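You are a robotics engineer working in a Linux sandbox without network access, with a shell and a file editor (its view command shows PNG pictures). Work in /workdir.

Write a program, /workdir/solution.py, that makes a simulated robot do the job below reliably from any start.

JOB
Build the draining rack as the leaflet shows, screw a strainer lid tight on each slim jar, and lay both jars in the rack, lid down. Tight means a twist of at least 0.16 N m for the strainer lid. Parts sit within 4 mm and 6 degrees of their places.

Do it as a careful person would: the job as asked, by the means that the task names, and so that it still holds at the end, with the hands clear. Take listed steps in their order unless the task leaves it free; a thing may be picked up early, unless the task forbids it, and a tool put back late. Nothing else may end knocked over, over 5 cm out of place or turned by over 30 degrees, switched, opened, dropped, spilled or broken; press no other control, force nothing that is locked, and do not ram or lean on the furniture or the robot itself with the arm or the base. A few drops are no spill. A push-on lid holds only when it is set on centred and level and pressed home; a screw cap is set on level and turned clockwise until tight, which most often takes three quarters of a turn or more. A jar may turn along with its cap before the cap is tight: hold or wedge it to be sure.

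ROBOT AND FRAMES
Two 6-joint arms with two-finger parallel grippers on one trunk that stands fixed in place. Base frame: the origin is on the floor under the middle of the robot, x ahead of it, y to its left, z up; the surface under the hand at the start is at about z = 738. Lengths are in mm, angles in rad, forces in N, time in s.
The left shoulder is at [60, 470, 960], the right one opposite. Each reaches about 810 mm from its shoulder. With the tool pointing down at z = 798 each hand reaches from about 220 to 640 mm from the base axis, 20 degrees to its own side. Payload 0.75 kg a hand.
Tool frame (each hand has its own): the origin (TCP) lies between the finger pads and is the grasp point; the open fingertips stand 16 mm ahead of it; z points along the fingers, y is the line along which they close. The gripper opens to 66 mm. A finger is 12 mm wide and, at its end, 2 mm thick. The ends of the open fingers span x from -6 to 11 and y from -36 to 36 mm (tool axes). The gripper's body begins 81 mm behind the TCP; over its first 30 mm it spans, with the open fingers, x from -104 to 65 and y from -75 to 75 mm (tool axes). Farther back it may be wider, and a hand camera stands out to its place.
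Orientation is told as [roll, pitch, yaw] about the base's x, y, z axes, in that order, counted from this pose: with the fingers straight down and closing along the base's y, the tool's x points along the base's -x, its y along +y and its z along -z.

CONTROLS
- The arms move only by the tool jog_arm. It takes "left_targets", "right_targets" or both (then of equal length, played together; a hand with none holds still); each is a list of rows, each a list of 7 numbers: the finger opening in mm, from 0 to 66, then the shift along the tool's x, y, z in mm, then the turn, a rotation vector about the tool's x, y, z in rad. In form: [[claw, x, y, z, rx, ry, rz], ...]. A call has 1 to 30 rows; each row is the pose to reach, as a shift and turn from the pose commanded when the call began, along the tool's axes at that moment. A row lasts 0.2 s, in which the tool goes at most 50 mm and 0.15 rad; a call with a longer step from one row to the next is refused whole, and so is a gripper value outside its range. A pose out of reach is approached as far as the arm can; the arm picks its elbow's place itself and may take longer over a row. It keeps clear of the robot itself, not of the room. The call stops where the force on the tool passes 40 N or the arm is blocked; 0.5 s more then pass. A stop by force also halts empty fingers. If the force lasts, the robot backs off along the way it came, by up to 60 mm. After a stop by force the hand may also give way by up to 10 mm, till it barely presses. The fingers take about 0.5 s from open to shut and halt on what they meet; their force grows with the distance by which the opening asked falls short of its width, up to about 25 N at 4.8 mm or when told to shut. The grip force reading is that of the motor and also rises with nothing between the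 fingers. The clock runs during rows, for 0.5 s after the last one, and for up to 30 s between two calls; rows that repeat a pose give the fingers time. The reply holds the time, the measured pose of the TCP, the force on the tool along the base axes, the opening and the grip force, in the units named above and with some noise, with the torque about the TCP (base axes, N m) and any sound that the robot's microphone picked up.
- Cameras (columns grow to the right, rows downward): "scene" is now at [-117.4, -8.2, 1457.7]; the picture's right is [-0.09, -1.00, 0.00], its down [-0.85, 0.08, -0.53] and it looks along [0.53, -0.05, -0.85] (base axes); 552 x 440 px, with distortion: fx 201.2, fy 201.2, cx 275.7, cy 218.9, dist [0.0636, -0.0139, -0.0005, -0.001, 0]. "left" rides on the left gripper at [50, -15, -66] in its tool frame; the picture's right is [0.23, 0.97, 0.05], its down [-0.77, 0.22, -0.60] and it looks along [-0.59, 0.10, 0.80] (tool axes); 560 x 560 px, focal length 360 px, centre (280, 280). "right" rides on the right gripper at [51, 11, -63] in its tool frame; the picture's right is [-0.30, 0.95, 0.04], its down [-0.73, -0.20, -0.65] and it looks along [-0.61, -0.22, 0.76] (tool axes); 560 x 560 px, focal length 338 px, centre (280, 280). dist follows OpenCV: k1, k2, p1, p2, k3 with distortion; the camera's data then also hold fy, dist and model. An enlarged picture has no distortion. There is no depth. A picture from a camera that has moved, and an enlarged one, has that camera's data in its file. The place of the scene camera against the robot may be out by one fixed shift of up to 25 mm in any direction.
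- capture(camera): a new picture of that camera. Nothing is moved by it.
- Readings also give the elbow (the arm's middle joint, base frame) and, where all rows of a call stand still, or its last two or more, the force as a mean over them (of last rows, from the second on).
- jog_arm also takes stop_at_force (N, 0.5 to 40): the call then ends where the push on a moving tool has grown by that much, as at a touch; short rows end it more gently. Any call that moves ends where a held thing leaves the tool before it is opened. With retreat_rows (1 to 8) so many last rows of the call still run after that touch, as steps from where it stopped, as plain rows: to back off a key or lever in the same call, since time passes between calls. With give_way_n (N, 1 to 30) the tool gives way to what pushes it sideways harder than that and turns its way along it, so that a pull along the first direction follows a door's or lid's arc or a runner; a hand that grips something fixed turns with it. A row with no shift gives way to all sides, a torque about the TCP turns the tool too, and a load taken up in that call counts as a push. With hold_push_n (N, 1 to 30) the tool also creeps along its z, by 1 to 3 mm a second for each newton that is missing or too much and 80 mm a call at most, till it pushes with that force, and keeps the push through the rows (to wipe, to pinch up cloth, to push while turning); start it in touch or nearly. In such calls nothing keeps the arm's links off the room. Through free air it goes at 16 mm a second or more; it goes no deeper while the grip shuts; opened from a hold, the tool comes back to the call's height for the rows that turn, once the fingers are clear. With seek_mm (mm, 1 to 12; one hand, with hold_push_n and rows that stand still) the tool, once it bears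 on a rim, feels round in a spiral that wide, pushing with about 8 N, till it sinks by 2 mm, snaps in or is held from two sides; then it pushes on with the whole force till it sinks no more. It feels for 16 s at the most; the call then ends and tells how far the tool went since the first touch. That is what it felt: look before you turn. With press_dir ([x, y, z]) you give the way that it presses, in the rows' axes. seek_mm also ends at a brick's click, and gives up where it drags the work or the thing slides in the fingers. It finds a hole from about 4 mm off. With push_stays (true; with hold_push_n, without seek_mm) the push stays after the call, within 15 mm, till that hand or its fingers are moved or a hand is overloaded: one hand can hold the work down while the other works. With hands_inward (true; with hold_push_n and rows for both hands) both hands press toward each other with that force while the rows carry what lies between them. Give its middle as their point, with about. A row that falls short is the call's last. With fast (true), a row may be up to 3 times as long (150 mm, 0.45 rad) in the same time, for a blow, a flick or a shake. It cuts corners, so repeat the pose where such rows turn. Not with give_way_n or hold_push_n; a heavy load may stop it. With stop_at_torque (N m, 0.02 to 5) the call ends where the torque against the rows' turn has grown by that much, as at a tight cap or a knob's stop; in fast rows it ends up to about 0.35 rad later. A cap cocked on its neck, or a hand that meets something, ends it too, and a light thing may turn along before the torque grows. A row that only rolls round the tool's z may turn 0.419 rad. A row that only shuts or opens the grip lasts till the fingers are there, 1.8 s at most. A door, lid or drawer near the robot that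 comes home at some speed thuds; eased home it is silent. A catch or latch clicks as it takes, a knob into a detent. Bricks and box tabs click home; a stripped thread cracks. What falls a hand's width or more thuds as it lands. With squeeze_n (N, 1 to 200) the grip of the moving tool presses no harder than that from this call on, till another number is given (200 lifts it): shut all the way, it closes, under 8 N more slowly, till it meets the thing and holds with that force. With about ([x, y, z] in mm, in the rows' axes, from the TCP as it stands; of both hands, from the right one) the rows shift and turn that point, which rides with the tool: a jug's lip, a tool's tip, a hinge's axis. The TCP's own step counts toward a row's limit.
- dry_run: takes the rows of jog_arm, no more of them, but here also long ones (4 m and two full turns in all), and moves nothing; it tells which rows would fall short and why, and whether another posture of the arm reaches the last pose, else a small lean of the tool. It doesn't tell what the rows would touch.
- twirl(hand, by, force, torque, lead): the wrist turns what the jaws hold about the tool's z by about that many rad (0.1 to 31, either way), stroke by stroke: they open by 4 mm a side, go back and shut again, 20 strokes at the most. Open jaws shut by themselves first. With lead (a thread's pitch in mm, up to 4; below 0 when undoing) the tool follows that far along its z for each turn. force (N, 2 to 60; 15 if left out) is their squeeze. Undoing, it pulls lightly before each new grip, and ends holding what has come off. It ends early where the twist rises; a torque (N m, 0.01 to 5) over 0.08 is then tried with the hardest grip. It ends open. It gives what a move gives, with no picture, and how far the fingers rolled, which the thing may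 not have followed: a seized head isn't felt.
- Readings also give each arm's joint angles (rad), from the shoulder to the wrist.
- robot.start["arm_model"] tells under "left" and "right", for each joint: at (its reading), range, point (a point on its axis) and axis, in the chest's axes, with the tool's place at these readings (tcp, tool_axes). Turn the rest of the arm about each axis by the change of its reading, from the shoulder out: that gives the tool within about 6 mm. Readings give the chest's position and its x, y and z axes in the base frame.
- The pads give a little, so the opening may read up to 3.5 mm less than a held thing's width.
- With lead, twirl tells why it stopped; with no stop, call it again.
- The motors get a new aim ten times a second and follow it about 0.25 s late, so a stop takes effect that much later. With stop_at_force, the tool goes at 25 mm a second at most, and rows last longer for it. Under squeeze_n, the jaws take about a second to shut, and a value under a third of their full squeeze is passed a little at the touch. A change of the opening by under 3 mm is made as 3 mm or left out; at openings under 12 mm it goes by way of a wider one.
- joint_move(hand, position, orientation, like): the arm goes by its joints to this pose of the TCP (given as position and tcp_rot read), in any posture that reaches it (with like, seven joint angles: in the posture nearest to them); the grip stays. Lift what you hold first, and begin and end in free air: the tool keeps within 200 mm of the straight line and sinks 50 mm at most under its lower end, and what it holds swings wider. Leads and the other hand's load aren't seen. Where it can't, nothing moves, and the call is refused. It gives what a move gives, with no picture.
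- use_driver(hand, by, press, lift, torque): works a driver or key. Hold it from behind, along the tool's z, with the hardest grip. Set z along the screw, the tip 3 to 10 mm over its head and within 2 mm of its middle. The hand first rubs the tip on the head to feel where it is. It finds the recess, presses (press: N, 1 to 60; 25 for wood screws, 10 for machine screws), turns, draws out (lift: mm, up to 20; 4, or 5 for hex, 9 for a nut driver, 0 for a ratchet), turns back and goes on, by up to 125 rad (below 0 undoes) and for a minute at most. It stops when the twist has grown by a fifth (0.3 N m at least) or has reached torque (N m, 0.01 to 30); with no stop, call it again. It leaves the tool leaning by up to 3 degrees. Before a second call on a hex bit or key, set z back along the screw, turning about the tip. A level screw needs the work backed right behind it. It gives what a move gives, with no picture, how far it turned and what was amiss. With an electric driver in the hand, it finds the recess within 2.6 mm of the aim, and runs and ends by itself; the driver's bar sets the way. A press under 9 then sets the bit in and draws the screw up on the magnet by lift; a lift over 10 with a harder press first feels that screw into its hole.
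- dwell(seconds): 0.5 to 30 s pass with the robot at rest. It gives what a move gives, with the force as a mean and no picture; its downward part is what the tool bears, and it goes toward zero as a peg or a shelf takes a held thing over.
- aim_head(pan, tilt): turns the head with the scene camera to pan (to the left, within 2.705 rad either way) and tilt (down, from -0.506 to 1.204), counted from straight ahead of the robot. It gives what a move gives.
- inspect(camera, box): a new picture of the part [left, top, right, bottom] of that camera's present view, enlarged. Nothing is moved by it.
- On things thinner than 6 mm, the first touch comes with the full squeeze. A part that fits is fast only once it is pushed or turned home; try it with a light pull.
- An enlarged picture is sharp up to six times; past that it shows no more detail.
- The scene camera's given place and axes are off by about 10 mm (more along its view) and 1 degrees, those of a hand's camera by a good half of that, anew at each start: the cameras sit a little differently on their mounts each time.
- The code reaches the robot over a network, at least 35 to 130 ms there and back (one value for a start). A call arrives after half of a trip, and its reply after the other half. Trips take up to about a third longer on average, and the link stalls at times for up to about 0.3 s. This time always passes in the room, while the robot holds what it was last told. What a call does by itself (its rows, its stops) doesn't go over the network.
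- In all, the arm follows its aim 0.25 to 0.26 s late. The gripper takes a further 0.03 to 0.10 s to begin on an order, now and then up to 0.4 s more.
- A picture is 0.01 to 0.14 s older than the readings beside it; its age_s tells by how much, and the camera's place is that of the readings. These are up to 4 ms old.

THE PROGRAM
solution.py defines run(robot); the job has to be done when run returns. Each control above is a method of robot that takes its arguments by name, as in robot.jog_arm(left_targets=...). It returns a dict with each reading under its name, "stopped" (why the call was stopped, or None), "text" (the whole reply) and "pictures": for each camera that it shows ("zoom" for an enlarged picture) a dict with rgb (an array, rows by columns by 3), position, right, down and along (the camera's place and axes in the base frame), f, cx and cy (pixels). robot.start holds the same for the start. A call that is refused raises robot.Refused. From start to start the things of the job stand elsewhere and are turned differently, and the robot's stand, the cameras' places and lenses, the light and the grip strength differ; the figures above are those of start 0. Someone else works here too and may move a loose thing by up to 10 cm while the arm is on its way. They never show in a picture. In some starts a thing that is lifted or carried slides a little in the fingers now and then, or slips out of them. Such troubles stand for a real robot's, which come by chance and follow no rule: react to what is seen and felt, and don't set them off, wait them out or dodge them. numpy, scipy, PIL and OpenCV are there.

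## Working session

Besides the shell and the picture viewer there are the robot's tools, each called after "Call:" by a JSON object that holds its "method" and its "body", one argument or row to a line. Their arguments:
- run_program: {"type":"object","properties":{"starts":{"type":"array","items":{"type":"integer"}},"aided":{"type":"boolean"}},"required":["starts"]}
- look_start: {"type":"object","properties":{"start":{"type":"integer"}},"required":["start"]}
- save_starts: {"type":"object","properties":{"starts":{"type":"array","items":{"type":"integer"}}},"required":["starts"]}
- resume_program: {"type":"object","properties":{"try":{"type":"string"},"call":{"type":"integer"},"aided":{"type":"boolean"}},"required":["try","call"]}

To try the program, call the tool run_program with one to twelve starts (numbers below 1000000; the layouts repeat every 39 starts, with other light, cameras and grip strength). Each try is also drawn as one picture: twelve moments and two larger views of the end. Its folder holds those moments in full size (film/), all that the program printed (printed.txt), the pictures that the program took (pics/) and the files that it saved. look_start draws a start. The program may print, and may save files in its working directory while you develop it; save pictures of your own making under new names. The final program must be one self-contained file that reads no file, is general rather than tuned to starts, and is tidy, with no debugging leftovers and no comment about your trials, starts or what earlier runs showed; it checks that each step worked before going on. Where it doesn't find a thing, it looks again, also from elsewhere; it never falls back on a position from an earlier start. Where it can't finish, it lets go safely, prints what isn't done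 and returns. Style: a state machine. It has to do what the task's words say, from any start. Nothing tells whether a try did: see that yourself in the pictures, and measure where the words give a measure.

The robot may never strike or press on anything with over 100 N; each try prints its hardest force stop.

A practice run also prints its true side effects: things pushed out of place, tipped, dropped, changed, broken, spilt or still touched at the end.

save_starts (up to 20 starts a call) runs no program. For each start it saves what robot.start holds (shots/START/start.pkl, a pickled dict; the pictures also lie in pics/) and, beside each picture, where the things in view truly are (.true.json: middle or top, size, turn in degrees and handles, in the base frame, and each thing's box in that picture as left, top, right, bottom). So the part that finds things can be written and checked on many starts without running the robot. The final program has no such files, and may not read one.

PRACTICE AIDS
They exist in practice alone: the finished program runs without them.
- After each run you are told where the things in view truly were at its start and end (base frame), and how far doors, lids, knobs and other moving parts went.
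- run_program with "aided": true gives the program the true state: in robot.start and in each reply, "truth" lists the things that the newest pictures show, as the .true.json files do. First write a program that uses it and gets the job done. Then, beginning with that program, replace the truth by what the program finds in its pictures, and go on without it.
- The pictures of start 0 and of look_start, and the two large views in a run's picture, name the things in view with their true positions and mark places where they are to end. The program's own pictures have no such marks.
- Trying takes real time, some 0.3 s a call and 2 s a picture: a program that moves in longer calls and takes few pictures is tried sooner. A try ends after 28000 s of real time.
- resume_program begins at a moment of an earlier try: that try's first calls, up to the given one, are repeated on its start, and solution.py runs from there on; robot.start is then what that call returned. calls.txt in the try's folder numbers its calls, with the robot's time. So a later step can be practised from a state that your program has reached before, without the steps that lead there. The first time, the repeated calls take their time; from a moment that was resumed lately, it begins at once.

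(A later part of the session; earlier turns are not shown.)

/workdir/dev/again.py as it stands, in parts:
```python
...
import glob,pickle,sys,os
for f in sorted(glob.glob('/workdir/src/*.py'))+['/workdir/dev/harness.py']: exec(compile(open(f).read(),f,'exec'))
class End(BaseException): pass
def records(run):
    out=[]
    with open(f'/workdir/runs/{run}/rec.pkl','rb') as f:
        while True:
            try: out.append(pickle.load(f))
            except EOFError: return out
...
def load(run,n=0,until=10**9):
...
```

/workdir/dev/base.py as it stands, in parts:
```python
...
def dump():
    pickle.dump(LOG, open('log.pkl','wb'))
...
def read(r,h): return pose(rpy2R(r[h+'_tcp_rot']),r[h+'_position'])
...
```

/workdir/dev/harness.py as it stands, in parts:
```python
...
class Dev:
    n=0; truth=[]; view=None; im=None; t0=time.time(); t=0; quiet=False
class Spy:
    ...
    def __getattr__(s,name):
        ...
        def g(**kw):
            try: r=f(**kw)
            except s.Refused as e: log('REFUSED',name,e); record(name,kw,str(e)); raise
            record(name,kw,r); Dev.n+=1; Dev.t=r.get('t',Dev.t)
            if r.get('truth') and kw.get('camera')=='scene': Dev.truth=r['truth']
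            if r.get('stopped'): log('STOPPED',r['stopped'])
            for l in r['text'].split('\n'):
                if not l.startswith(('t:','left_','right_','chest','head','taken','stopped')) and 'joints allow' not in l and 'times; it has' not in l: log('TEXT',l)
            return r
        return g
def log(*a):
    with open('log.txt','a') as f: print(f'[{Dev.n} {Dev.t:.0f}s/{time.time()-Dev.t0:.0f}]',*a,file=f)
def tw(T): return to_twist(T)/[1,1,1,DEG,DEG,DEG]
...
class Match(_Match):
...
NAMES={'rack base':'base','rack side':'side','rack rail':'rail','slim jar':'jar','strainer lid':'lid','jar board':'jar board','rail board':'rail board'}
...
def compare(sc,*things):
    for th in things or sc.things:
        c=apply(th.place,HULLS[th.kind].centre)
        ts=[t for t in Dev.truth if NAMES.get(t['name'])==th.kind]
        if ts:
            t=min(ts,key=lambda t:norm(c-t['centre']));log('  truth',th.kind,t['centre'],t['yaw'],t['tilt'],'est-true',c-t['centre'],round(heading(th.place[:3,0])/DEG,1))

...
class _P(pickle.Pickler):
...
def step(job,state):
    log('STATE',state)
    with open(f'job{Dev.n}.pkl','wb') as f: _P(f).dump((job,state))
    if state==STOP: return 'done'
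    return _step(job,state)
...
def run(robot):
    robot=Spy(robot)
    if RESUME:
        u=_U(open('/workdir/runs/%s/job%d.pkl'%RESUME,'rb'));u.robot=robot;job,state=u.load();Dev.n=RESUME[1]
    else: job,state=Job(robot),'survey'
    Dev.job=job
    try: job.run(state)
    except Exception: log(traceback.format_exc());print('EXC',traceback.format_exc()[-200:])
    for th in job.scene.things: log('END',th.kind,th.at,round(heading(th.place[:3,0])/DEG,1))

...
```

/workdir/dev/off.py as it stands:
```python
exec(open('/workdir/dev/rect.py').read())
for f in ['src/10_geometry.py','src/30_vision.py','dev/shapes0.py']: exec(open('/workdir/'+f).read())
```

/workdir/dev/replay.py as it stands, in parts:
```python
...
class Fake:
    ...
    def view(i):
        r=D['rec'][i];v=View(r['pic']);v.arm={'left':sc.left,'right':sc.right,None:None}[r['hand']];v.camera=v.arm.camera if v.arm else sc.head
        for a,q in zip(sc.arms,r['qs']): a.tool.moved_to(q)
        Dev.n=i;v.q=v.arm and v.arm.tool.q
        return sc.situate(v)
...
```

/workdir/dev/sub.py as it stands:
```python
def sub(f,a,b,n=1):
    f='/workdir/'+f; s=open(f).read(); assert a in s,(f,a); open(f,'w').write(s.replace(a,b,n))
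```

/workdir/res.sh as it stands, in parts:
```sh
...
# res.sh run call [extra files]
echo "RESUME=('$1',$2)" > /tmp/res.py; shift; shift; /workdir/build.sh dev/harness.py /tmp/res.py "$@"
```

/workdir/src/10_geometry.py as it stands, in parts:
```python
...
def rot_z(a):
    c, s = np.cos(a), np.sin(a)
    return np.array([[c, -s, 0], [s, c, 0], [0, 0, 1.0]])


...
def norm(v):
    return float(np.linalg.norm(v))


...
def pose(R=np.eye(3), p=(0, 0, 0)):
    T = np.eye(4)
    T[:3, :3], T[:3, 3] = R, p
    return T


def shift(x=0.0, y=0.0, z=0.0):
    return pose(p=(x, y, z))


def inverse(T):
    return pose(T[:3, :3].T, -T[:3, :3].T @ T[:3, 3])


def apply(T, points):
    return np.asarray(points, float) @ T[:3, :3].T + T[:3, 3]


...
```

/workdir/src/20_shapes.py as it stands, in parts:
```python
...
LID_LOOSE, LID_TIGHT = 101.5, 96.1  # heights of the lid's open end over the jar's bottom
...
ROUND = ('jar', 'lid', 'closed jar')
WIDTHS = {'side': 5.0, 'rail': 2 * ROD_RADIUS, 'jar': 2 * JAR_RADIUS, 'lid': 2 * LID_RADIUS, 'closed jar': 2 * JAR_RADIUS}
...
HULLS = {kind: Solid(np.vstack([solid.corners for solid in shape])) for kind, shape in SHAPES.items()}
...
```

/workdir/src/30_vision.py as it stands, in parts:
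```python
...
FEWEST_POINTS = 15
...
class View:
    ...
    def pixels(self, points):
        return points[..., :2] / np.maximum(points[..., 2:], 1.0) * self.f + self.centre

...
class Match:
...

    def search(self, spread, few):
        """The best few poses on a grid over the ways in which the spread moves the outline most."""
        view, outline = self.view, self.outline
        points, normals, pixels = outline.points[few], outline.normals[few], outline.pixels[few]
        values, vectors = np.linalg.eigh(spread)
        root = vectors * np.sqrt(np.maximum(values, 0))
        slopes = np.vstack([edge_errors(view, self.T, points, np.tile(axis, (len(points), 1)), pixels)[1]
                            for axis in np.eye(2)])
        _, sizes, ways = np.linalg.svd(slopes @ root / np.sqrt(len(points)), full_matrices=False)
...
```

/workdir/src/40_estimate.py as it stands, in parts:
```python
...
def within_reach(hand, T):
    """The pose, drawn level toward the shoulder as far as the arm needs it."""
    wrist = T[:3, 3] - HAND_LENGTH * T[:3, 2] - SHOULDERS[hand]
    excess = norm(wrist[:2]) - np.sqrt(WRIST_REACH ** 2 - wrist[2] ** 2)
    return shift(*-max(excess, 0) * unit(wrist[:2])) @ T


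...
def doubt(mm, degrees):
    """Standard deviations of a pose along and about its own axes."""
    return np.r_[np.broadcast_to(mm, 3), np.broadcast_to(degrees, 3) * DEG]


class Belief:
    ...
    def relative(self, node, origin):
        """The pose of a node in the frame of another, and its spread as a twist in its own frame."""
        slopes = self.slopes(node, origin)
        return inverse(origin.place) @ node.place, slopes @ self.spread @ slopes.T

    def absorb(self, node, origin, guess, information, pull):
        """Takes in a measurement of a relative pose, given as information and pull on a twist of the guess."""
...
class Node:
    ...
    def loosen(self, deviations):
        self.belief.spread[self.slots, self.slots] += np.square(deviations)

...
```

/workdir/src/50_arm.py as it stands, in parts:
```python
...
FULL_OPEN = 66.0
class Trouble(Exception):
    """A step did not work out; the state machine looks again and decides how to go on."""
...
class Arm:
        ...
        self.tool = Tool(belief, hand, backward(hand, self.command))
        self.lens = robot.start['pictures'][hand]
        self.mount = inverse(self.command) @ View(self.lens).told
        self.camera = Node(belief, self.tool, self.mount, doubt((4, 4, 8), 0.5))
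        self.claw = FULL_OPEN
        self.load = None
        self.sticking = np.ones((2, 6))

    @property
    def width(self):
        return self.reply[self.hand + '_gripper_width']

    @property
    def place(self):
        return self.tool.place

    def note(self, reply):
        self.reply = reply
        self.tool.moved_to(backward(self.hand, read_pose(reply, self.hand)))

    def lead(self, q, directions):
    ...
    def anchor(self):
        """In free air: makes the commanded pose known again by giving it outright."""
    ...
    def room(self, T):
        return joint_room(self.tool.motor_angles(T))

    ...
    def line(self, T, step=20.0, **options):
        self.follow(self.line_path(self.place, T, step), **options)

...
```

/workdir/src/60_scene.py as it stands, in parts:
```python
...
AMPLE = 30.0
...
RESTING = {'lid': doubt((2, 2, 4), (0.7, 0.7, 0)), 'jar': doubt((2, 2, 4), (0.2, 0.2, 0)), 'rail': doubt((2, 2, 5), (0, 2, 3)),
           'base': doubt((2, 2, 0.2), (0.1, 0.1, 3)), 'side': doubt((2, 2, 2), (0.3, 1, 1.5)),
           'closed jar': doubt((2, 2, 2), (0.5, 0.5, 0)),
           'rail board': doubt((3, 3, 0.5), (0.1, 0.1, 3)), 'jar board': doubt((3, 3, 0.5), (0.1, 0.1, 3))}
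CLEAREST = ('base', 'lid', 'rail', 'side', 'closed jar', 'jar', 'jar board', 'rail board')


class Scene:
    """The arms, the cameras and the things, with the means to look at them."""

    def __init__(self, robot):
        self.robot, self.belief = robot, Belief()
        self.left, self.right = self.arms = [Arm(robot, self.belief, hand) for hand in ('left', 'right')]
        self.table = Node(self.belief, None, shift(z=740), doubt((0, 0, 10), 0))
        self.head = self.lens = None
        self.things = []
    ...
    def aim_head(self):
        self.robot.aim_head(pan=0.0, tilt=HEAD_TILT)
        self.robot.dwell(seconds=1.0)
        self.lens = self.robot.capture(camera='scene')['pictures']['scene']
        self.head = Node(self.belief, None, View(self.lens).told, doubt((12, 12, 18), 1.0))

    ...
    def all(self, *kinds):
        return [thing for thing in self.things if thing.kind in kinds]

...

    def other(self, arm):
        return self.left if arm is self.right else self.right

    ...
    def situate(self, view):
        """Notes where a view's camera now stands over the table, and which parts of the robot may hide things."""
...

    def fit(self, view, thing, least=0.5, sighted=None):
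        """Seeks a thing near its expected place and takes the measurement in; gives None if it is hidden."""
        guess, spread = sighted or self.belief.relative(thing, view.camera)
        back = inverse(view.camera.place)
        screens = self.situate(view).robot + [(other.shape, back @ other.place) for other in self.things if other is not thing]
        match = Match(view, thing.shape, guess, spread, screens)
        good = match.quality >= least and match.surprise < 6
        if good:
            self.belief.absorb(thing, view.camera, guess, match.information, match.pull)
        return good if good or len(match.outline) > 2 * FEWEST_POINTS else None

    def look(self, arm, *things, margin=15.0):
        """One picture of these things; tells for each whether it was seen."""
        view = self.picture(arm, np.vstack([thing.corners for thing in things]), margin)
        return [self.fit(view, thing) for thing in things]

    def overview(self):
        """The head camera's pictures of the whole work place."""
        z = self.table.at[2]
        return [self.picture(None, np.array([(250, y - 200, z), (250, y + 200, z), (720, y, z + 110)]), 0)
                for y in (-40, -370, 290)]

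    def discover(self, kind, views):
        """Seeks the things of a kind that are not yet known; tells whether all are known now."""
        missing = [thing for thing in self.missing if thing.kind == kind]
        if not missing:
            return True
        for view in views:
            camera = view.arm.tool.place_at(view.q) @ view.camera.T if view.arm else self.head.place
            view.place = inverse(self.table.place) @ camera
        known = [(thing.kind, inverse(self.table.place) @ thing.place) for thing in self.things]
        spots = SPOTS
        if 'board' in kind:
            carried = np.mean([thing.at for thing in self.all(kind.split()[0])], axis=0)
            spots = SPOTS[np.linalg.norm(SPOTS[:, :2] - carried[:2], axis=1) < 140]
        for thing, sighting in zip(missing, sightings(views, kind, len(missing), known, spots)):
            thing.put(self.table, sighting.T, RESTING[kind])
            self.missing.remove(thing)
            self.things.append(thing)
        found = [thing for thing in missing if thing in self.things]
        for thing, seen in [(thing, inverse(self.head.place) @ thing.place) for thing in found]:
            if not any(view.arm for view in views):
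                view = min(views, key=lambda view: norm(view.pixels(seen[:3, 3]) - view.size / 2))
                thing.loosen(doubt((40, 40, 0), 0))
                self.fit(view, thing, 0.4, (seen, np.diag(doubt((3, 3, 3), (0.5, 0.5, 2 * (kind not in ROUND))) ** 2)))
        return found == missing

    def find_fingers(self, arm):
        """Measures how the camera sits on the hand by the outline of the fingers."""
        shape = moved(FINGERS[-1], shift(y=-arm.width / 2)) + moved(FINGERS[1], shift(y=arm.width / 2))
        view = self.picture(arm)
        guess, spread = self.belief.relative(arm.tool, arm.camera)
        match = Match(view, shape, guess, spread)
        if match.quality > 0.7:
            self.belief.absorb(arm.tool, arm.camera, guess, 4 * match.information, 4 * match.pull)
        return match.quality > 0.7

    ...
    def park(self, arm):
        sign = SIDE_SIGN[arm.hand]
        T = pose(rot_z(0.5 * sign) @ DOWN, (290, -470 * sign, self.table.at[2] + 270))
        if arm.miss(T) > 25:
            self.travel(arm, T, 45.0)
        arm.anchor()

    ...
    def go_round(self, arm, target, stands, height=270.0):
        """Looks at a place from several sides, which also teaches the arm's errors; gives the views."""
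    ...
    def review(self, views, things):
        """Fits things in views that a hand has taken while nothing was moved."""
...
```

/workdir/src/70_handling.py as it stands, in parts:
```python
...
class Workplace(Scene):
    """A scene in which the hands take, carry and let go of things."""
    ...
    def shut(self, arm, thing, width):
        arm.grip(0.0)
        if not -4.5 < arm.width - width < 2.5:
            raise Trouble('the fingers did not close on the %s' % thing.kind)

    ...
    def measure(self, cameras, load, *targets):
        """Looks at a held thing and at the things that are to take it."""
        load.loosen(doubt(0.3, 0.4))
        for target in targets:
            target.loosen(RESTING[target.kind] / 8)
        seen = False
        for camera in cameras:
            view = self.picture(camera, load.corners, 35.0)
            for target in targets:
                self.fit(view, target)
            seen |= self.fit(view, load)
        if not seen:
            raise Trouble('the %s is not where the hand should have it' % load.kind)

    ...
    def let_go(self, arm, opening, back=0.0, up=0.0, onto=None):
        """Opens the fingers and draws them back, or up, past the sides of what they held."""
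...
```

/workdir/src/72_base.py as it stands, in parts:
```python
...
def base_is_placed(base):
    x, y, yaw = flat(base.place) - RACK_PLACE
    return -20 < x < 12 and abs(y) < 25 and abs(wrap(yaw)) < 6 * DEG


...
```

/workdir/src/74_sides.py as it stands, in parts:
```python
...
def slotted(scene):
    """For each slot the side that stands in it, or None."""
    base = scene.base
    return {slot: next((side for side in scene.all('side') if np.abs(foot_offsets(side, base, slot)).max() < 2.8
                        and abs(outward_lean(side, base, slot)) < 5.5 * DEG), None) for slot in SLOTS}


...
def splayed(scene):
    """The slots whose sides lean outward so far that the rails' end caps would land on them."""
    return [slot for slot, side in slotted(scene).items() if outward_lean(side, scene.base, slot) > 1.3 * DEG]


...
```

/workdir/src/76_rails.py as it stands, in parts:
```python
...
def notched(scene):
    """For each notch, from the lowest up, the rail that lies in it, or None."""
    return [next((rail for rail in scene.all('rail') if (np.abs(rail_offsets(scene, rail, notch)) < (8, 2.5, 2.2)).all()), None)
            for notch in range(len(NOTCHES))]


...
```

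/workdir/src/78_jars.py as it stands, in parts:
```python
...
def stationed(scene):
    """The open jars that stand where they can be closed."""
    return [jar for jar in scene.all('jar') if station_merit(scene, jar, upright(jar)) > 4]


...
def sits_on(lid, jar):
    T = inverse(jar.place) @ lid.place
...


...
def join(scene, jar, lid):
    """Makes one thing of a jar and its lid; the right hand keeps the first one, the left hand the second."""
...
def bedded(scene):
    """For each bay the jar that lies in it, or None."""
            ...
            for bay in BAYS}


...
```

```bash
cd /workdir && cat > /tmp/t1.py <<'E'
from again import *
R=records('018_start8')
for x in R[-8:]:
    if x[2].get('truth'): print(x[0],x[1].get('camera'),len(x[2]['truth'])); t=x[2]['truth']
for a in t: print(a)
print(R[-1][2]['text'])
E
./py /tmp/t1.py; nproc; free -g; df -h /workdir | tail -1; du -sh runs/018_start8/*
```

```text
inspect right 12
jog_arm None 12
jog_arm None 12
inspect left 12
inspect scene 12
inspect right 12
jog_arm None 12
jog_arm None 12
{'name': 'rack base', 'centre': [301.0, -49.0, 742.0], 'size': [220.0, 182.0, 20.0], 'yaw': 90.0, 'tilt': 0, 'foot_top_z': [732.0, 752.0]}
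{'name': 'rack rail', 'centre': [337.0, -50.0, 779.0], 'size': [22.0, 22.0, 203.0], 'yaw': 0.0, 'tilt': 90, 'foot_top_z': [764.0, 793.0]}
{'name': 'rack rail', 'centre': [284.0, -49.0, 796.0], 'size': [22.0, 22.0, 203.0], 'yaw': 0.0, 'tilt': 90, 'foot_top_z': [783.0, 808.0]}
{'name': 'rack rail', 'centre': [248.0, -49.0, 831.0], 'size': [22.0, 22.0, 203.0], 'yaw': 180.0, 'tilt': 90, 'foot_top_z': [817.0, 845.0]}
{'name': 'rack side', 'centre': [295.0, -137.0, 790.0], 'size': [5.0, 128.0, 103.0], 'yaw': 90.0, 'tilt': 2, 'foot_top_z': [738.0, 841.0]}
{'name': 'slim jar', 'centre': [293.0, -88.0, 832.0], 'size': [56.0, 56.0, 108.0], 'yaw': 73.0, 'tilt': 135, 'foot_top_z': [768.0, 897.0]}
{'name': 'rack side', 'centre': [296.0, 41.0, 790.0], 'size': [5.0, 128.0, 103.0], 'yaw': 90.0, 'tilt': 0, 'foot_top_z': [738.0, 841.0]}
{'name': 'slim jar', 'centre': [293.0, -12.0, 832.0], 'size': [56.0, 56.0, 108.0], 'yaw': -57.0, 'tilt': 135, 'foot_top_z': [766.0, 899.0]}
{'name': 'strainer lid', 'centre': [328.0, -88.0, 797.0], 'size': [58.0, 58.0, 16.0], 'yaw': 128.0, 'tilt': 135, 'foot_top_z': [762.0, 832.0]}
{'name': 'strainer lid', 'centre': [329.0, -12.0, 797.0], 'size': [58.0, 58.0, 16.0], 'yaw': -129.0, 'tilt': 135, 'foot_top_z': [762.0, 831.0]}
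{'name': 'jar board', 'centre': [570.0, -306.0, 743.0], 'size': [265.0, 170.0, 22.0], 'yaw': -89.0, 'tilt': 0, 'foot_top_z': [732.0, 754.0]}
{'name': 'rail board', 'centre': [571.0, 236.0, 746.0], 'size': [235.0, 170.0, 28.0], 'yaw': -91.0, 'tilt': 0, 'foot_top_z': [732.0, 760.0]}
t: 903.1
left_position: [291.3, 465.5, 1001.2]
left_tcp_rot: [-0.028, -0.028, -0.504]
left_force: [3.9, -0.8, 0.4]
left_mean force: [4.16, -0.29, 0.58]
left_torque: [0.05, -0.15, 0.01]
left_gripper_width: 65.7
left_grip_force: 0.0
left_joint angles: [-0.014, -0.412, 0.0, 2.176, 0.04, 1.365, -0.527]
left_elbow: [-5.0, 468.8, 1259.1]
right_position: [286.1, -468.9, 999.5]
right_tcp_rot: [0.016, 0.007, 0.469]
right_force: [4.0, -0.5, 1.2]
right_mean force: [3.92, 0.32, 1.98]
right_torque: [0.07, 0.14, 0.0]
right_gripper_width: 65.8
right_grip_force: 0.1
right_joint angles: [-0.003, -0.41, 0.0, 2.18, 0.01, 1.386, -0.476]
right_elbow: [-5.0, -470.0, 1258.9]
right joints allow a turn about the tool's z of: [3.491, -2.443]
chest position: [0.1, 0.1, 960.0]
chest axes: [[1.0, 0.0, 0.0], [0.0, 1.0, 0.0], [0.0, 0.0, 1.0]]
head pan, tilt: [-0.002, 0.899]
2
               total        used        free      shared  buff/cache   available
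Mem:               3           0           3           0           0           3
Swap:              0           0           0
/dev/vda        252G  3.2G   78G   4% /
12K	runs/018_start8/calls.txt
2.0M	runs/018_start8/film
968K	runs/018_start8/film.png
2.8M	runs/018_start8/job337.pkl
2.8M	runs/018_start8/job351.pkl
2.8M	runs/018_start8/job357.pkl
2.8M	runs/018_start8/job373.pkl
2.8M	runs/018_start8/job389.pkl
2.8M	runs/018_start8/job404.pkl
2.8M	runs/018_start8/job446.pkl
2.8M	runs/018_start8/job453.pkl
2.8M	runs/018_start8/job467.pkl
2.8M	runs/018_start8/job473.pkl
2.8M	runs/018_start8/job488.pkl
2.8M	runs/018_start8/job501.pkl
2.8M	runs/018_start8/job516.pkl
2.8M	runs/018_start8/job556.pkl
2.8M	runs/018_start8/job580.pkl
2.8M	runs/018_start8/job595.pkl
2.8M	runs/018_start8/job618.pkl
24K	runs/018_start8/log.txt
11M	runs/018_start8/ov
45M	runs/018_start8/pics
0	runs/018_start8/printed.txt
47M	runs/018_start8/rec.pkl
96K	runs/018_start8/solution.py
```

```bash
cd /workdir && cat > /tmp/ed.py <<'E'
from sub import sub
import re
s=open('/workdir/src/60_scene.py').read()
a=s.index("    def fit(self, view"); b=s.index("    def look(self, arm")
s=s[:a]+'''    def match(self, view, thing, slack=np.zeros(6), sighted=None):
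        """Seeks a thing's outline near its expected place, from which it may have strayed by `slack`."""
        guess, spread = sighted or self.belief.relative(thing, view.camera)
        back = inverse(view.camera.place)
        screens = self.situate(view).robot + [(other.shape, back @ other.place) for other in self.things if other is not thing]
        return Match(view, thing.shape, guess, spread + np.diag(slack ** 2), screens)

    def accept(self, match, thing, least=0.5):
        """Takes a match in as a measurement if it is a good one."""
        good = match.quality >= least and match.surprise < 6
        if good:
            self.belief.absorb(thing, match.view.camera, match.guess, match.information, match.pull)
        return good

    def fit(self, view, thing, slack=None):
        """Measures a thing in a picture; with a slack, it is also sought where it may have slid to."""
        match = self.match(view, thing)
        if slack is not None and match.quality < 0.75 and not match.hidden:
            wider = self.match(view, thing, slack)
            if wider.quality > max(match.quality + 0.18, 0.6) and not wider.hidden:
                thing.loosen(slack)
                match = wider
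        return self.accept(match, thing)

'''+s[b:]
s=s.replace("return [self.fit(view, thing) for thing in things]","return [self.fit(view, thing, self.slack(thing)) for thing in things]")
s=s.replace('''                view = min(views, key=lambda view: norm(view.pixels(seen[:3, 3]) - view.size / 2))
                thing.loosen(doubt((40, 40, 0), 0))
                self.fit(view, thing, 0.4, (seen, np.diag(doubt((3, 3, 3), (0.5, 0.5, 2 * (kind not in ROUND))) ** 2)))
''','''                spread = np.diag(doubt(3, (0.5, 0.5, 2 * (kind not in ROUND))) ** 2)
                thing.loosen(doubt((40, 40, 0), 0))
                self.accept(self.match(most_central(views, thing), thing, sighted=(seen, spread)), thing, 0.4)
''')
s=s.replace('''class Scene:''','''def most_central(views, thing):
    return min(views, key=lambda view: norm(view.pixels(apply(inverse(view.camera.place), thing.at)) - view.size / 2))


class Scene:''')
s=s.replace('''    def other(self, arm):''','''    def held(self, thing):
        return thing in (self.left.load, self.right.load)

    def slack(self, thing):
        """How far a thing may have slid in the fingers or been nudged where it lies."""
        return SLIDING * [1, 1, 1, 1, 1, thing.kind not in ROUND] if self.held(thing) else 2.5 * RESTING[thing.kind]

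    def other(self, arm):''')
s=s.replace("CLEAREST = (","SLIDING = doubt(4, 5)\nCLEAREST = (")
s=s.replace('''    def find_fingers(self''','''    def take_stock(self, views):
        """Looks whether the things still lie where they were; one that does not is missing from now on."""
        for thing in sorted(self.things, key=lambda thing: CLEAREST.index(thing.kind)):
            if self.held(thing):
                continue
            match = self.match(most_central(views, thing), thing, RESTING[thing.kind] / 3)
            if match.quality < 0.45 and not match.hidden and not self.look(None, thing, margin=30)[0]:
                self.lose(thing)

    def find_fingers(self''')
open('/workdir/src/60_scene.py','w').write(s)
sub('src/30_vision.py','''    def search(self, spread, few):''','''    @property
    def hidden(self):
        return len(self.outline) < 2 * FEWEST_POINTS

    def search(self, spread, few):''')
sub('src/70_handling.py',"seen |= self.fit(view, load)","seen |= self.fit(view, load, self.slack(load))")
sub('src/70_handling.py',"if not -4.5 < arm.width - width < 2.5:","if not arm.grips(width):")
sub('src/50_arm.py','''    def note(self, reply):''','''    def grips(self, width):
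        return -4.5 < self.width - width < 2.5 and self.width > 1

    def note(self, reply):''')
s=open('/workdir/src/70_handling.py').read().rstrip()+'''

    def disengage(self, arm, release):
        """Gets a hand clear of whatever it was at; it keeps its load unless told to release it."""
        arm.note(self.robot.dwell(seconds=0.5))
        if arm.load and not arm.grips(WIDTHS[arm.load.kind]):
            self.lose(arm.load)
            arm.load = None
        if arm.load and not release:
            arm.line(within_reach(arm.hand, shift(z=AMPLE - max(self.room(arm, arm.place), 0)) @ arm.place), 5.0, free=False)
        elif arm.load or self.room(arm, arm.place) < 20:
            self.let_go(arm, min(max(arm.width, arm.claw) + 12, FULL_OPEN), 60)
        arm.anchor()


'''
open('/workdir/src/70_handling.py','w').write(s)
E
./py /tmp/ed.py
cat > src/90_job.py <<'E'
# ---------------------------------------------------------------- the job as a state machine

WORK = {step.__name__: step for step in (draw_base, take_side, slot_side, right_side, take_rail, lay_rail, take_jar, stand_jar,
                                         hold_jar, take_lid, set_lid, screw_lid, put_jar_aside, take_closed_jar, lay_jar)}
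MOST_TROUBLES = 5


class Job:
    def __init__(self, robot):
        self.robot, self.scene = robot, Workplace(robot)
        self.troubles = 0

    def survey(self):
        scene = self.scene
        for arm in scene.arms:
            arm.anchor()
            scene.park(arm)
        scene.aim_head()
        views = scene.overview()
        for kind in ('lid', 'jar', 'rail', 'base'):
            scene.discover(kind, views)
        for arm, kinds in ((scene.left, ['rail']), (scene.right, ['lid', 'jar'])):
            scene.park(scene.other(arm))
            scene.find_fingers(arm)
            scene.go_round(arm, scene.all('base')[0].at, ((0, 52), (-0.7, 44), (0.7, 58)))
            scene.go_round(arm, np.mean([thing.at for thing in scene.all(*kinds)], axis=0), ((1.7, 65), (0, 62), (-1.7, 65)))
        for kind in ('rail board', 'jar board'):
            scene.discover(kind, views)
        middle = np.mean([thing.at for thing in scene.all('lid', 'jar')], axis=0)
        for board in scene.all('jar board'):
            if apply(inverse(board.place), middle)[0] > 0:
                board.T = board.T @ pose(rot_z(np.pi))
            middle = apply(board.place, (92, 0, 45))
        close = scene.go_round(scene.right, middle, ((-1, 60), (0.7, 55), (-0.2, 62)), 230.0)
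        scene.discover('side', close + views[1:2])
        scene.review(close, scene.all('side'))
        return 'check'

    def check(self):
        scene = self.scene
        scene.take_stock(scene.overview())
        return 'search' if scene.missing else 'decide'

    def search(self):
        scene = self.scene
        for arm in scene.arms[::-1]:
            scene.park(arm)
        views = scene.overview()
        for kind in CLEAREST:
            scene.discover(kind, views)
        if any('board' not in thing.kind for thing in scene.missing):
            raise Trouble('not found: ' + ', '.join(thing.kind for thing in scene.missing))
        return 'decide'

    def decide(self):
        scene = self.scene
        closed = scene.all('closed jar')
        if scene.right.load:
            return {'side': 'slot_side', 'jar': 'stand_jar',
                    'lid': 'hold_jar' if not scene.left.load else 'screw_lid' if sits_on(scene.right.load, scene.left.load) else 'set_lid',
                    'closed jar': 'lay_jar' if len(closed) == 2 else 'put_jar_aside'}[scene.right.load.kind]
        if scene.left.load:
            return {'rail': 'lay_rail', 'jar': 'take_lid', 'closed jar': 'lay_jar'}[scene.left.load.kind]
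        if not any(slotted(scene).values()) and not base_is_placed(scene.base):
            return 'draw_base'
        if not all(slotted(scene).values()):
            return 'take_side'
        if not all(notched(scene)):
            return 'right_side' if splayed(scene) else 'take_rail'
        if len(closed) < 2:
            return 'hold_jar' if stationed(scene) else 'take_jar'
        if not all(bedded(scene).values()):
            return 'take_closed_jar'
        for arm in scene.arms:
            scene.park(arm)
        return 'done'

    def recover(self):
        scene = self.scene
        lid = scene.right.load
        scene.disengage(scene.right, lid in scene.all('lid') and any(sits_on(lid, jar) for jar in scene.all('jar')))
        scene.disengage(scene.left, scene.left.load in scene.all('jar'))
        return 'check'

    def run(self, state='survey'):
        while state != 'done':
            state = self.step(state)

    def step(self, state):
        try:
            if state not in WORK:
                return getattr(self, state)()
            WORK[state](self.scene)
            return 'decide' if any(arm.load for arm in self.scene.arms) else 'check'
        except (Trouble, self.robot.Refused) as trouble:
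            print('%s: %s' % (state, trouble))
            self.troubles += 1
            return 'recover' if self.troubles < MOST_TROUBLES else 'done'


def run(robot):
    Job(robot).run()
E
./py - <<'E'
from sub import sub
sub('dev/harness.py',"            if r.get('truth') and kw.get('camera')=='scene': Dev.truth=r['truth']\n","            if r.get('truth'): watch_truth(r['truth'])\n")
sub('dev/harness.py',"def log(*a):",'''def watch_truth(truth):
    old=list(Dev.truth);new=[]
    pairs=sorted((norm(np.subtract(t['centre'],o['centre']))+.3*abs(t['tilt']-o['tilt']),i,j) for i,t in enumerate(truth) for j,o in enumerate(old) if t['name']==o['name'] and t['name'] in NAMES)
    ui,uj=set(),set()
    for d,i,j in pairs:
        if i in ui or j in uj: continue
        ui.add(i);uj.add(j);t=truth[i]
        if d>2.5:
            sc=Dev.job.scene;k=NAMES[t['name']];tag='MOVED'
            for arm in sc.arms:
                L=arm.load
                if L and (L.kind==k or L.kind=='closed jar' and k in('jar','lid')):
                    c=apply(L.place,HULLS[k].centre+[0,0,LID_TIGHT*(L.kind!=k and k=='lid')]);e=t['centre']-c
                    tag='carried' if norm(e)<6 else 'SLID %s'%e.round(0)
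            if k=='base' and Dev.state=='draw_base' and min(a.claw for a in sc.arms)==0: tag='carried'
            log(tag,k,old[j]['centre'],'->',t['centre'],t['yaw'],t['tilt']);old[j]=t
    Dev.truth=old+[t for i,t in enumerate(truth) if i not in ui and t['name'] in NAMES]
_print=print
def print(*a):
    _print(*a)
    if not getattr(Dev,'offline',0): log('PRINT',*a)
def log(*a):''')
sub('dev/harness.py',"as f: print(f'[{Dev.n}","as f: _print(f'[{Dev.n}")
sub('dev/harness.py',"""    log('STATE',state)
    with open(f'job{Dev.n}.pkl','wb') as f: _P(f).dump((job,state))""","""    Dev.state=state
    if state!='decide': log('STATE',state)
    if not os.path.exists(f'job{Dev.n}.pkl'):
        with open(f'job{Dev.n}.pkl','wb') as f: _P(f).dump((job,state))""")
sub('dev/harness.py',"n=0; truth=[];","n=0; state=''; truth=[];")
sub('dev/harness.py',"    for th in job.scene.things: log('END'","    compare(job.scene)\n    for th in job.scene.things: log('END'")
open('/workdir/dev/harness.py','a').write('''_lose=Scene.lose
def lose(s,t): log('LOST',t.kind,t.at);_lose(s,t)
Scene.lose=lose
''')
E
./build.sh dev/harness.py
```

```text
(no output)
```

Call:
{"method": "run_program", "body": {
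  "starts": [0,1,2,3,4,5,6,7],
  "aided": true
}}

```text
start 0: the program ran to its end; ended at 469 s after 359 calls; force stops 0; side effects: none; picture: runs/019_start0/film.png
truly, at the start (base frame, mm): rack base middle [529.0, -7.0, 748.0], turned -89.0 degrees; rack rail middle [496.0, 246.0, 765.0], turned -2.0 degrees; rack rail middle [551.0, 244.0, 765.0], turned -2.0 degrees; rack rail middle [606.0, 242.0, 765.0], turned -2.0 degrees; rack side middle [546.0, -400.0, 797.0], turned 92.0 degrees; slim jar middle [590.0, -212.0, 800.0], turned -135.0 degrees; rack side middle [560.0, -434.0, 797.0], turned 92.0 degrees; slim jar middle [588.0, -316.0, 800.0], turned -58.0 degrees; strainer lid middle [486.0, -209.0, 754.0], turned -109.0 degrees; strainer lid middle [500.0, -322.0, 754.0], turned -127.0 degrees; jar board middle [555.0, -320.0, 749.0], turned -88.0 degrees; rail board middle [551.0, 244.0, 752.0], turned -92.0 degrees
truly, at the end (base frame, mm): rack base middle [304.0, -41.0, 748.0], turned 89.0 degrees; rack rail middle [338.0, -40.0, 784.0], turned 179.0 degrees; rack rail middle [365.0, -38.0, 777.0], turned -177.0 degrees; rack rail middle [606.0, 242.0, 765.0], turned -2.0 degrees; rack side middle [299.0, 50.0, 795.0], turned 89.0 degrees; slim jar middle [590.0, -213.0, 800.0], turned -135.0 degrees; rack side middle [296.0, -128.0, 795.0], turned 89.0 degrees; slim jar middle [588.0, -316.0, 800.0], turned -58.0 degrees; strainer lid middle [486.0, -209.0, 754.0], turned -109.0 degrees; strainer lid middle [500.0, -322.0, 754.0], turned -127.0 degrees; jar board middle [555.0, -320.0, 749.0], turned -88.0 degrees; rail board middle [551.0, 244.0, 752.0], turned -92.0 degrees
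draw_base: the base is not where it was
lay_rail: the rail does not go down into its notches
search: not found: rail
search: not found: rail
search: not found: rail

start 1: the program ran to its end; ended at 260 s after 182 calls; force stops 0; side effects: none; picture: runs/019_start1/film.png
truly, at the start (base frame, mm): rack base middle [510.0, -45.0, 751.0], turned 173.0 degrees; rack rail middle [461.0, 211.0, 768.0], turned -9.0 degrees; rack rail middle [516.0, 203.0, 768.0], turned -23.0 degrees; rack rail middle [570.0, 195.0, 768.0], turned -9.0 degrees; rack side middle [492.0, -432.0, 800.0], turned 85.0 degrees; slim jar middle [536.0, -263.0, 803.0], turned -91.0 degrees; rack side middle [489.0, -477.0, 800.0], turned 85.0 degrees; slim jar middle [543.0, -384.0, 803.0], turned 131.0 degrees; strainer lid middle [450.0, -276.0, 757.0], turned 179.0 degrees; strainer lid middle [437.0, -377.0, 757.0], turned -95.0 degrees; jar board middle [498.0, -363.0, 752.0], turned -95.0 degrees; rail board middle [515.0, 203.0, 755.0], turned -99.0 degrees
truly, at the end (base frame, mm): rack base middle [312.0, -54.0, 751.0], turned 90.0 degrees; rack rail middle [461.0, 211.0, 768.0], turned -9.0 degrees; rack rail middle [516.0, 203.0, 768.0], turned -23.0 degrees; rack rail middle [570.0, 195.0, 768.0], turned -9.0 degrees; rack side middle [492.0, -432.0, 800.0], turned 85.0 degrees; slim jar middle [536.0, -263.0, 803.0], turned -91.0 degrees; rack side middle [306.0, -144.0, 798.0], turned 90.0 degrees; slim jar middle [543.0, -384.0, 803.0], turned 131.0 degrees; strainer lid middle [450.0, -276.0, 757.0], turned 179.0 degrees; strainer lid middle [437.0, -377.0, 757.0], turned -95.0 degrees; jar board middle [498.0, -363.0, 752.0], turned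 -95.0 degrees; rail board middle [515.0, 203.0, 755.0], turned -99.0 degrees
take_side: the hand does not get at a side
take_side: the hand does not get at a side
take_side: the hand does not get at a side
take_side: the hand does not get at a side
take_side: the hand does not get at a side

start 2: the program ran to its end; ended at 346 s after 265 calls; force stops 0; side effects: none; picture: runs/019_start2/film.png
truly, at the start (base frame, mm): rack base middle [437.0, -12.0, 743.0], turned 85.0 degrees; rack rail middle [453.0, 250.0, 760.0], turned -1.0 degrees; rack rail middle [508.0, 249.0, 760.0], turned -1.0 degrees; rack rail middle [563.0, 248.0, 760.0], turned 179.0 degrees; rack side middle [526.0, -356.0, 792.0], turned 95.0 degrees; slim jar middle [572.0, -197.0, 795.0], turned -105.0 degrees; rack side middle [523.0, -402.0, 792.0], turned -86.0 degrees; slim jar middle [554.0, -288.0, 795.0], turned -18.0 degrees; strainer lid middle [473.0, -232.0, 749.0], turned 76.0 degrees; strainer lid middle [478.0, -314.0, 749.0], turned -3.0 degrees; jar board middle [521.0, -303.0, 744.0], turned -91.0 degrees; rail board middle [507.0, 249.0, 747.0], turned -91.0 degrees
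truly, at the end (base frame, mm): rack base middle [317.0, -39.0, 743.0], turned 89.0 degrees; rack rail middle [352.0, -41.0, 779.0], turned -1.0 degrees; rack rail middle [508.0, 249.0, 760.0], turned -1.0 degrees; rack rail middle [563.0, 248.0, 760.0], turned 179.0 degrees; rack side middle [309.0, -129.0, 790.0], turned 89.0 degrees; slim jar middle [572.0, -197.0, 795.0], turned -105.0 degrees; rack side middle [313.0, 51.0, 790.0], turned 89.0 degrees; slim jar middle [554.0, -288.0, 795.0], turned -18.0 degrees; strainer lid middle [473.0, -232.0, 749.0], turned 76.0 degrees; strainer lid middle [478.0, -314.0, 749.0], turned -3.0 degrees; jar board middle [521.0, -303.0, 744.0], turned -91.0 degrees; rail board middle [507.0, 249.0, 747.0], turned -91.0 degrees
search: not found: rail
search: not found: rail
search: not found: rail
search: not found: rail
search: not found: rail

start 3: the program ran to its end; ended at 451 s after 323 calls; force stops 2, the hardest at 42 N; side effects: dr side0 is still touched; dr side1 is still touched; picture: runs/019_start3/film.png
truly, at the start (base frame, mm): rack base middle [534.0, -78.0, 751.0], turned 0.0 degrees; rack rail middle [484.0, 236.0, 768.0], turned -4.0 degrees; rack rail middle [539.0, 232.0, 768.0], turned -4.0 degrees; rack rail middle [594.0, 229.0, 768.0], turned -4.0 degrees; rack side middle [525.0, -392.0, 801.0], turned 98.0 degrees; slim jar middle [525.0, -228.0, 803.0], turned 97.0 degrees; rack side middle [507.0, -441.0, 801.0], turned 93.0 degrees; slim jar middle [547.0, -304.0, 803.0], turned -164.0 degrees; strainer lid middle [430.0, -250.0, 757.0], turned 166.0 degrees; strainer lid middle [456.0, -331.0, 757.0], turned -92.0 degrees; jar board middle [497.0, -340.0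, 752.0], turned -83.0 degrees
truly, at the end (base frame, mm): rack base middle [299.0, -71.0, 751.0], turned 94.0 degrees; rack rail middle [484.0, 236.0, 768.0], turned -4.0 degrees; rack rail middle [539.0, 232.0, 768.0], turned -4.0 degrees; rack rail middle [594.0, 229.0, 768.0], turned -4.0 degrees; rack side middle [299.0, -159.0, 799.0], turned 94.0 degrees; slim jar middle [525.0, -228.0, 803.0], turned 97.0 degrees; rack side middle [316.0, -161.0, 841.0], turned 95.0 degrees; strainer lid middle [430.0, -250.0, 757.0], turned 166.0 degrees; strainer lid middle [456.0, -331.0, 757.0], turned -92.0 degrees; jar board middle [497.0, -340.0, 752.0], turned -83.0 degrees; rail board middle [538.0, 232.0, 755.0], turned -94.0 degrees
slot_side: the side does not go down into its slot
slot_side: the side does not go down into its slot
slot_side: the side is not where the hand should have it
slot_side: stopped in row 14 (right hand): the force on the tool passed its limit at 40 N (the readings are from after the stop); the commanded pose is now the measured one
slot_side: stopped in row 11 (right hand): the force on the tool passed its limit at 42 N (the readings are from after the stop); the commanded pose is now the measured one

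start 4: the program ran to its end; ended at 518 s after 418 calls; force stops 0; side effects: none; picture: runs/019_start4/film.png
truly, at the start (base frame, mm): rack base middle [450.0, -3.0, 760.0], turned -77.0 degrees; rack rail middle [392.0, 263.0, 777.0], turned 9.0 degrees; rack rail middle [446.0, 271.0, 777.0], turned 9.0 degrees; rack rail middle [500.0, 280.0, 777.0], turned 9.0 degrees; rack side middle [503.0, -384.0, 809.0], turned 83.0 degrees; slim jar middle [549.0, -211.0, 812.0], turned 126.0 degrees; rack side middle [485.0, -400.0, 809.0], turned 82.0 degrees; slim jar middle [528.0, -321.0, 812.0], turned -70.0 degrees; strainer lid middle [478.0, -197.0, 766.0], turned 53.0 degrees; strainer lid middle [466.0, -289.0, 766.0], turned -106.0 degrees; jar board middle [506.0, -300.0, 761.0], turned -97.0 degrees; rail board middle [445.0, 271.0, 764.0], turned -81.0 degrees
truly, at the end (base frame, mm): rack base middle [291.0, -52.0, 760.0], turned 92.0 degrees; rack rail middle [239.0, -54.0, 849.0], turned 3.0 degrees; rack rail middle [274.0, -50.0, 813.0], turned 2.0 degrees; rack rail middle [327.0, -51.0, 796.0], turned 3.0 degrees; rack side middle [290.0, -142.0, 807.0], turned 92.0 degrees; slim jar middle [549.0, -211.0, 812.0], turned 126.0 degrees; rack side middle [281.0, 38.0, 807.0], turned 92.0 degrees; slim jar middle [439.0, -90.0, 804.0], turned -69.0 degrees; strainer lid middle [478.0, -197.0, 766.0], turned 54.0 degrees; strainer lid middle [466.0, -289.0, 766.0], turned -106.0 degrees; rail board middle [446.0, 271.0, 764.0], turned -81.0 degrees; jar board middle [506.0, -300.0, 761.0], turned -97.0 degrees
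search: not found: rail
search: not found: rail
search: not found: rail
search: not found: rail
search: not found: rail

start 5: the program ran to its end; ended at 522 s after 404 calls; force stops 0; side effects: dr rail2 is still touched; picture: runs/019_start5/film.png
truly, at the start (base frame, mm): rack base middle [558.0, -7.0, 751.0], turned -102.0 degrees; rack rail middle [452.0, 274.0, 768.0], turned -16.0 degrees; rack rail middle [505.0, 259.0, 768.0], turned -3.0 degrees; rack rail middle [558.0, 244.0, 768.0], turned -16.0 degrees; rack side middle [565.0, -386.0, 801.0], turned 108.0 degrees; slim jar middle [550.0, -212.0, 803.0], turned -149.0 degrees; rack side middle [569.0, -415.0, 801.0], turned 103.0 degrees; slim jar middle [596.0, -285.0, 803.0], turned -124.0 degrees; strainer lid middle [464.0, -224.0, 757.0], turned 46.0 degrees; strainer lid middle [490.0, -302.0, 757.0], turned 91.0 degrees; jar board middle [543.0, -303.0, 752.0], turned -77.0 degrees; rail board middle [504.0, 259.0, 755.0], turned -106.0 degrees
truly, at the end (base frame, mm): rack base middle [294.0, -47.0, 751.0], turned 92.0 degrees; rack rail middle [276.0, -46.0, 805.0], turned 2.0 degrees; rack rail middle [329.0, -48.0, 788.0], turned -178.0 degrees; rack rail middle [284.0, 470.0, 1012.0], turned -131.0 degrees; rack side middle [284.0, 43.0, 799.0], turned 92.0 degrees; slim jar middle [550.0, -212.0, 803.0], turned -149.0 degrees; rack side middle [290.0, -136.0, 799.0], turned 92.0 degrees; slim jar middle [596.0, -285.0, 803.0], turned -124.0 degrees; strainer lid middle [464.0, -224.0, 757.0], turned 46.0 degrees; strainer lid middle [490.0, -302.0, 757.0], turned 92.0 degrees; rail board middle [506.0, 258.0, 755.0], turned -105.0 degrees; jar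 board middle [543.0, -303.0, 752.0], turned -77.0 degrees
lay_rail: the rail does not go down into its notches
EXC y", line 1593, in rail_seat
    a, b = [apply(side.place, (0, y, z - 0.3)) for side in slotted(scene).values()]
                  ^^^^^^^^^^
AttributeError: 'NoneType' object has no attribute 'place'

start 6: the program ran to its end; ended at 359 s after 266 calls; force stops 0; side effects: none; picture: runs/019_start6/film.png
truly, at the start (base frame, mm): rack base middle [548.0, -11.0, 752.0], turned 9.0 degrees; rack rail middle [472.0, 274.0, 764.0], turned 157.0 degrees; rack rail middle [550.0, 273.0, 769.0], turned 0.0 degrees; rack rail middle [612.0, 286.0, 764.0], turned 178.0 degrees; rack side middle [586.0, -342.0, 801.0], turned 101.0 degrees; slim jar middle [612.0, -182.0, 804.0], turned -18.0 degrees; rack side middle [606.0, -365.0, 801.0], turned 111.0 degrees; slim jar middle [592.0, -259.0, 804.0], turned -173.0 degrees; strainer lid middle [507.0, -179.0, 758.0], turned 16.0 degrees; strainer lid middle [515.0, -276.0, 758.0], turned 102.0 degrees; jar board middle [572.0, -274.0, 753.0], turned -79.0 degrees; rail board middle [550.0, 273.0, 756.0], turned -90.0 degrees
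truly, at the end (base frame, mm): rack base middle [309.0, -55.0, 752.0], turned 90.0 degrees; rack rail middle [472.0, 274.0, 764.0], turned 157.0 degrees; rack rail middle [344.0, -55.0, 788.0], turned 0.0 degrees; rack rail middle [612.0, 286.0, 764.0], turned 178.0 degrees; rack side middle [304.0, 35.0, 799.0], turned 90.0 degrees; slim jar middle [612.0, -182.0, 804.0], turned -18.0 degrees; rack side middle [303.0, -145.0, 799.0], turned 90.0 degrees; slim jar middle [592.0, -259.0, 804.0], turned -173.0 degrees; strainer lid middle [507.0, -179.0, 758.0], turned 16.0 degrees; strainer lid middle [515.0, -276.0, 758.0], turned 102.0 degrees; rail board middle [550.0, 273.0, 756.0], turned -90.0 degrees; jar board middle [572.0, -274.0, 753.0], turned -78.0 degrees
search: not found: rail
search: not found: rail
search: not found: rail
search: not found: rail
search: not found: rail

start 7: the program ran to its end; ended at 500 s after 368 calls; force stops 0; side effects: dr rail2 is still touched; picture: runs/019_start7/film.png
truly, at the start (base frame, mm): rack base middle [424.0, -46.0, 744.0], turned 180.0 degrees; rack rail middle [510.0, 239.0, 761.0], turned 2.0 degrees; rack rail middle [565.0, 240.0, 761.0], turned 2.0 degrees; rack rail middle [620.0, 242.0, 761.0], turned 2.0 degrees; rack side middle [551.0, -389.0, 794.0], turned 90.0 degrees; slim jar middle [604.0, -214.0, 796.0], turned -103.0 degrees; rack side middle [551.0, -434.0, 794.0], turned 90.0 degrees; slim jar middle [589.0, -305.0, 796.0], turned -4.0 degrees; strainer lid middle [505.0, -247.0, 750.0], turned -131.0 degrees; strainer lid middle [513.0, -332.0, 750.0], turned 21.0 degrees; jar board middle [551.0, -319.0, 745.0], turned -90.0 degrees
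truly, at the end (base frame, mm): rack base middle [311.0, -48.0, 744.0], turned 92.0 degrees; rack rail middle [294.0, -48.0, 797.0], turned 2.0 degrees; rack rail middle [346.0, -46.0, 780.0], turned -178.0 degrees; rack rail middle [293.0, 471.0, 999.0], turned -157.0 degrees; rack side middle [302.0, 42.0, 792.0], turned 92.0 degrees; slim jar middle [604.0, -214.0, 796.0], turned -103.0 degrees; rack side middle [307.0, -138.0, 792.0], turned 92.0 degrees; slim jar middle [588.0, -305.0, 796.0], turned -5.0 degrees; strainer lid middle [504.0, -247.0, 750.0], turned -131.0 degrees; strainer lid middle [513.0, -332.0, 750.0], turned 21.0 degrees; jar board middle [551.0, -319.0, 745.0], turned -90.0 degrees; rail board middle [566.0, 240.0, 748.0], turned -89.0 degrees
lay_rail: the rail does not go down into its notches
search: not found: rail
search: not found: rail
search: not found: rail
search: not found: rail
```

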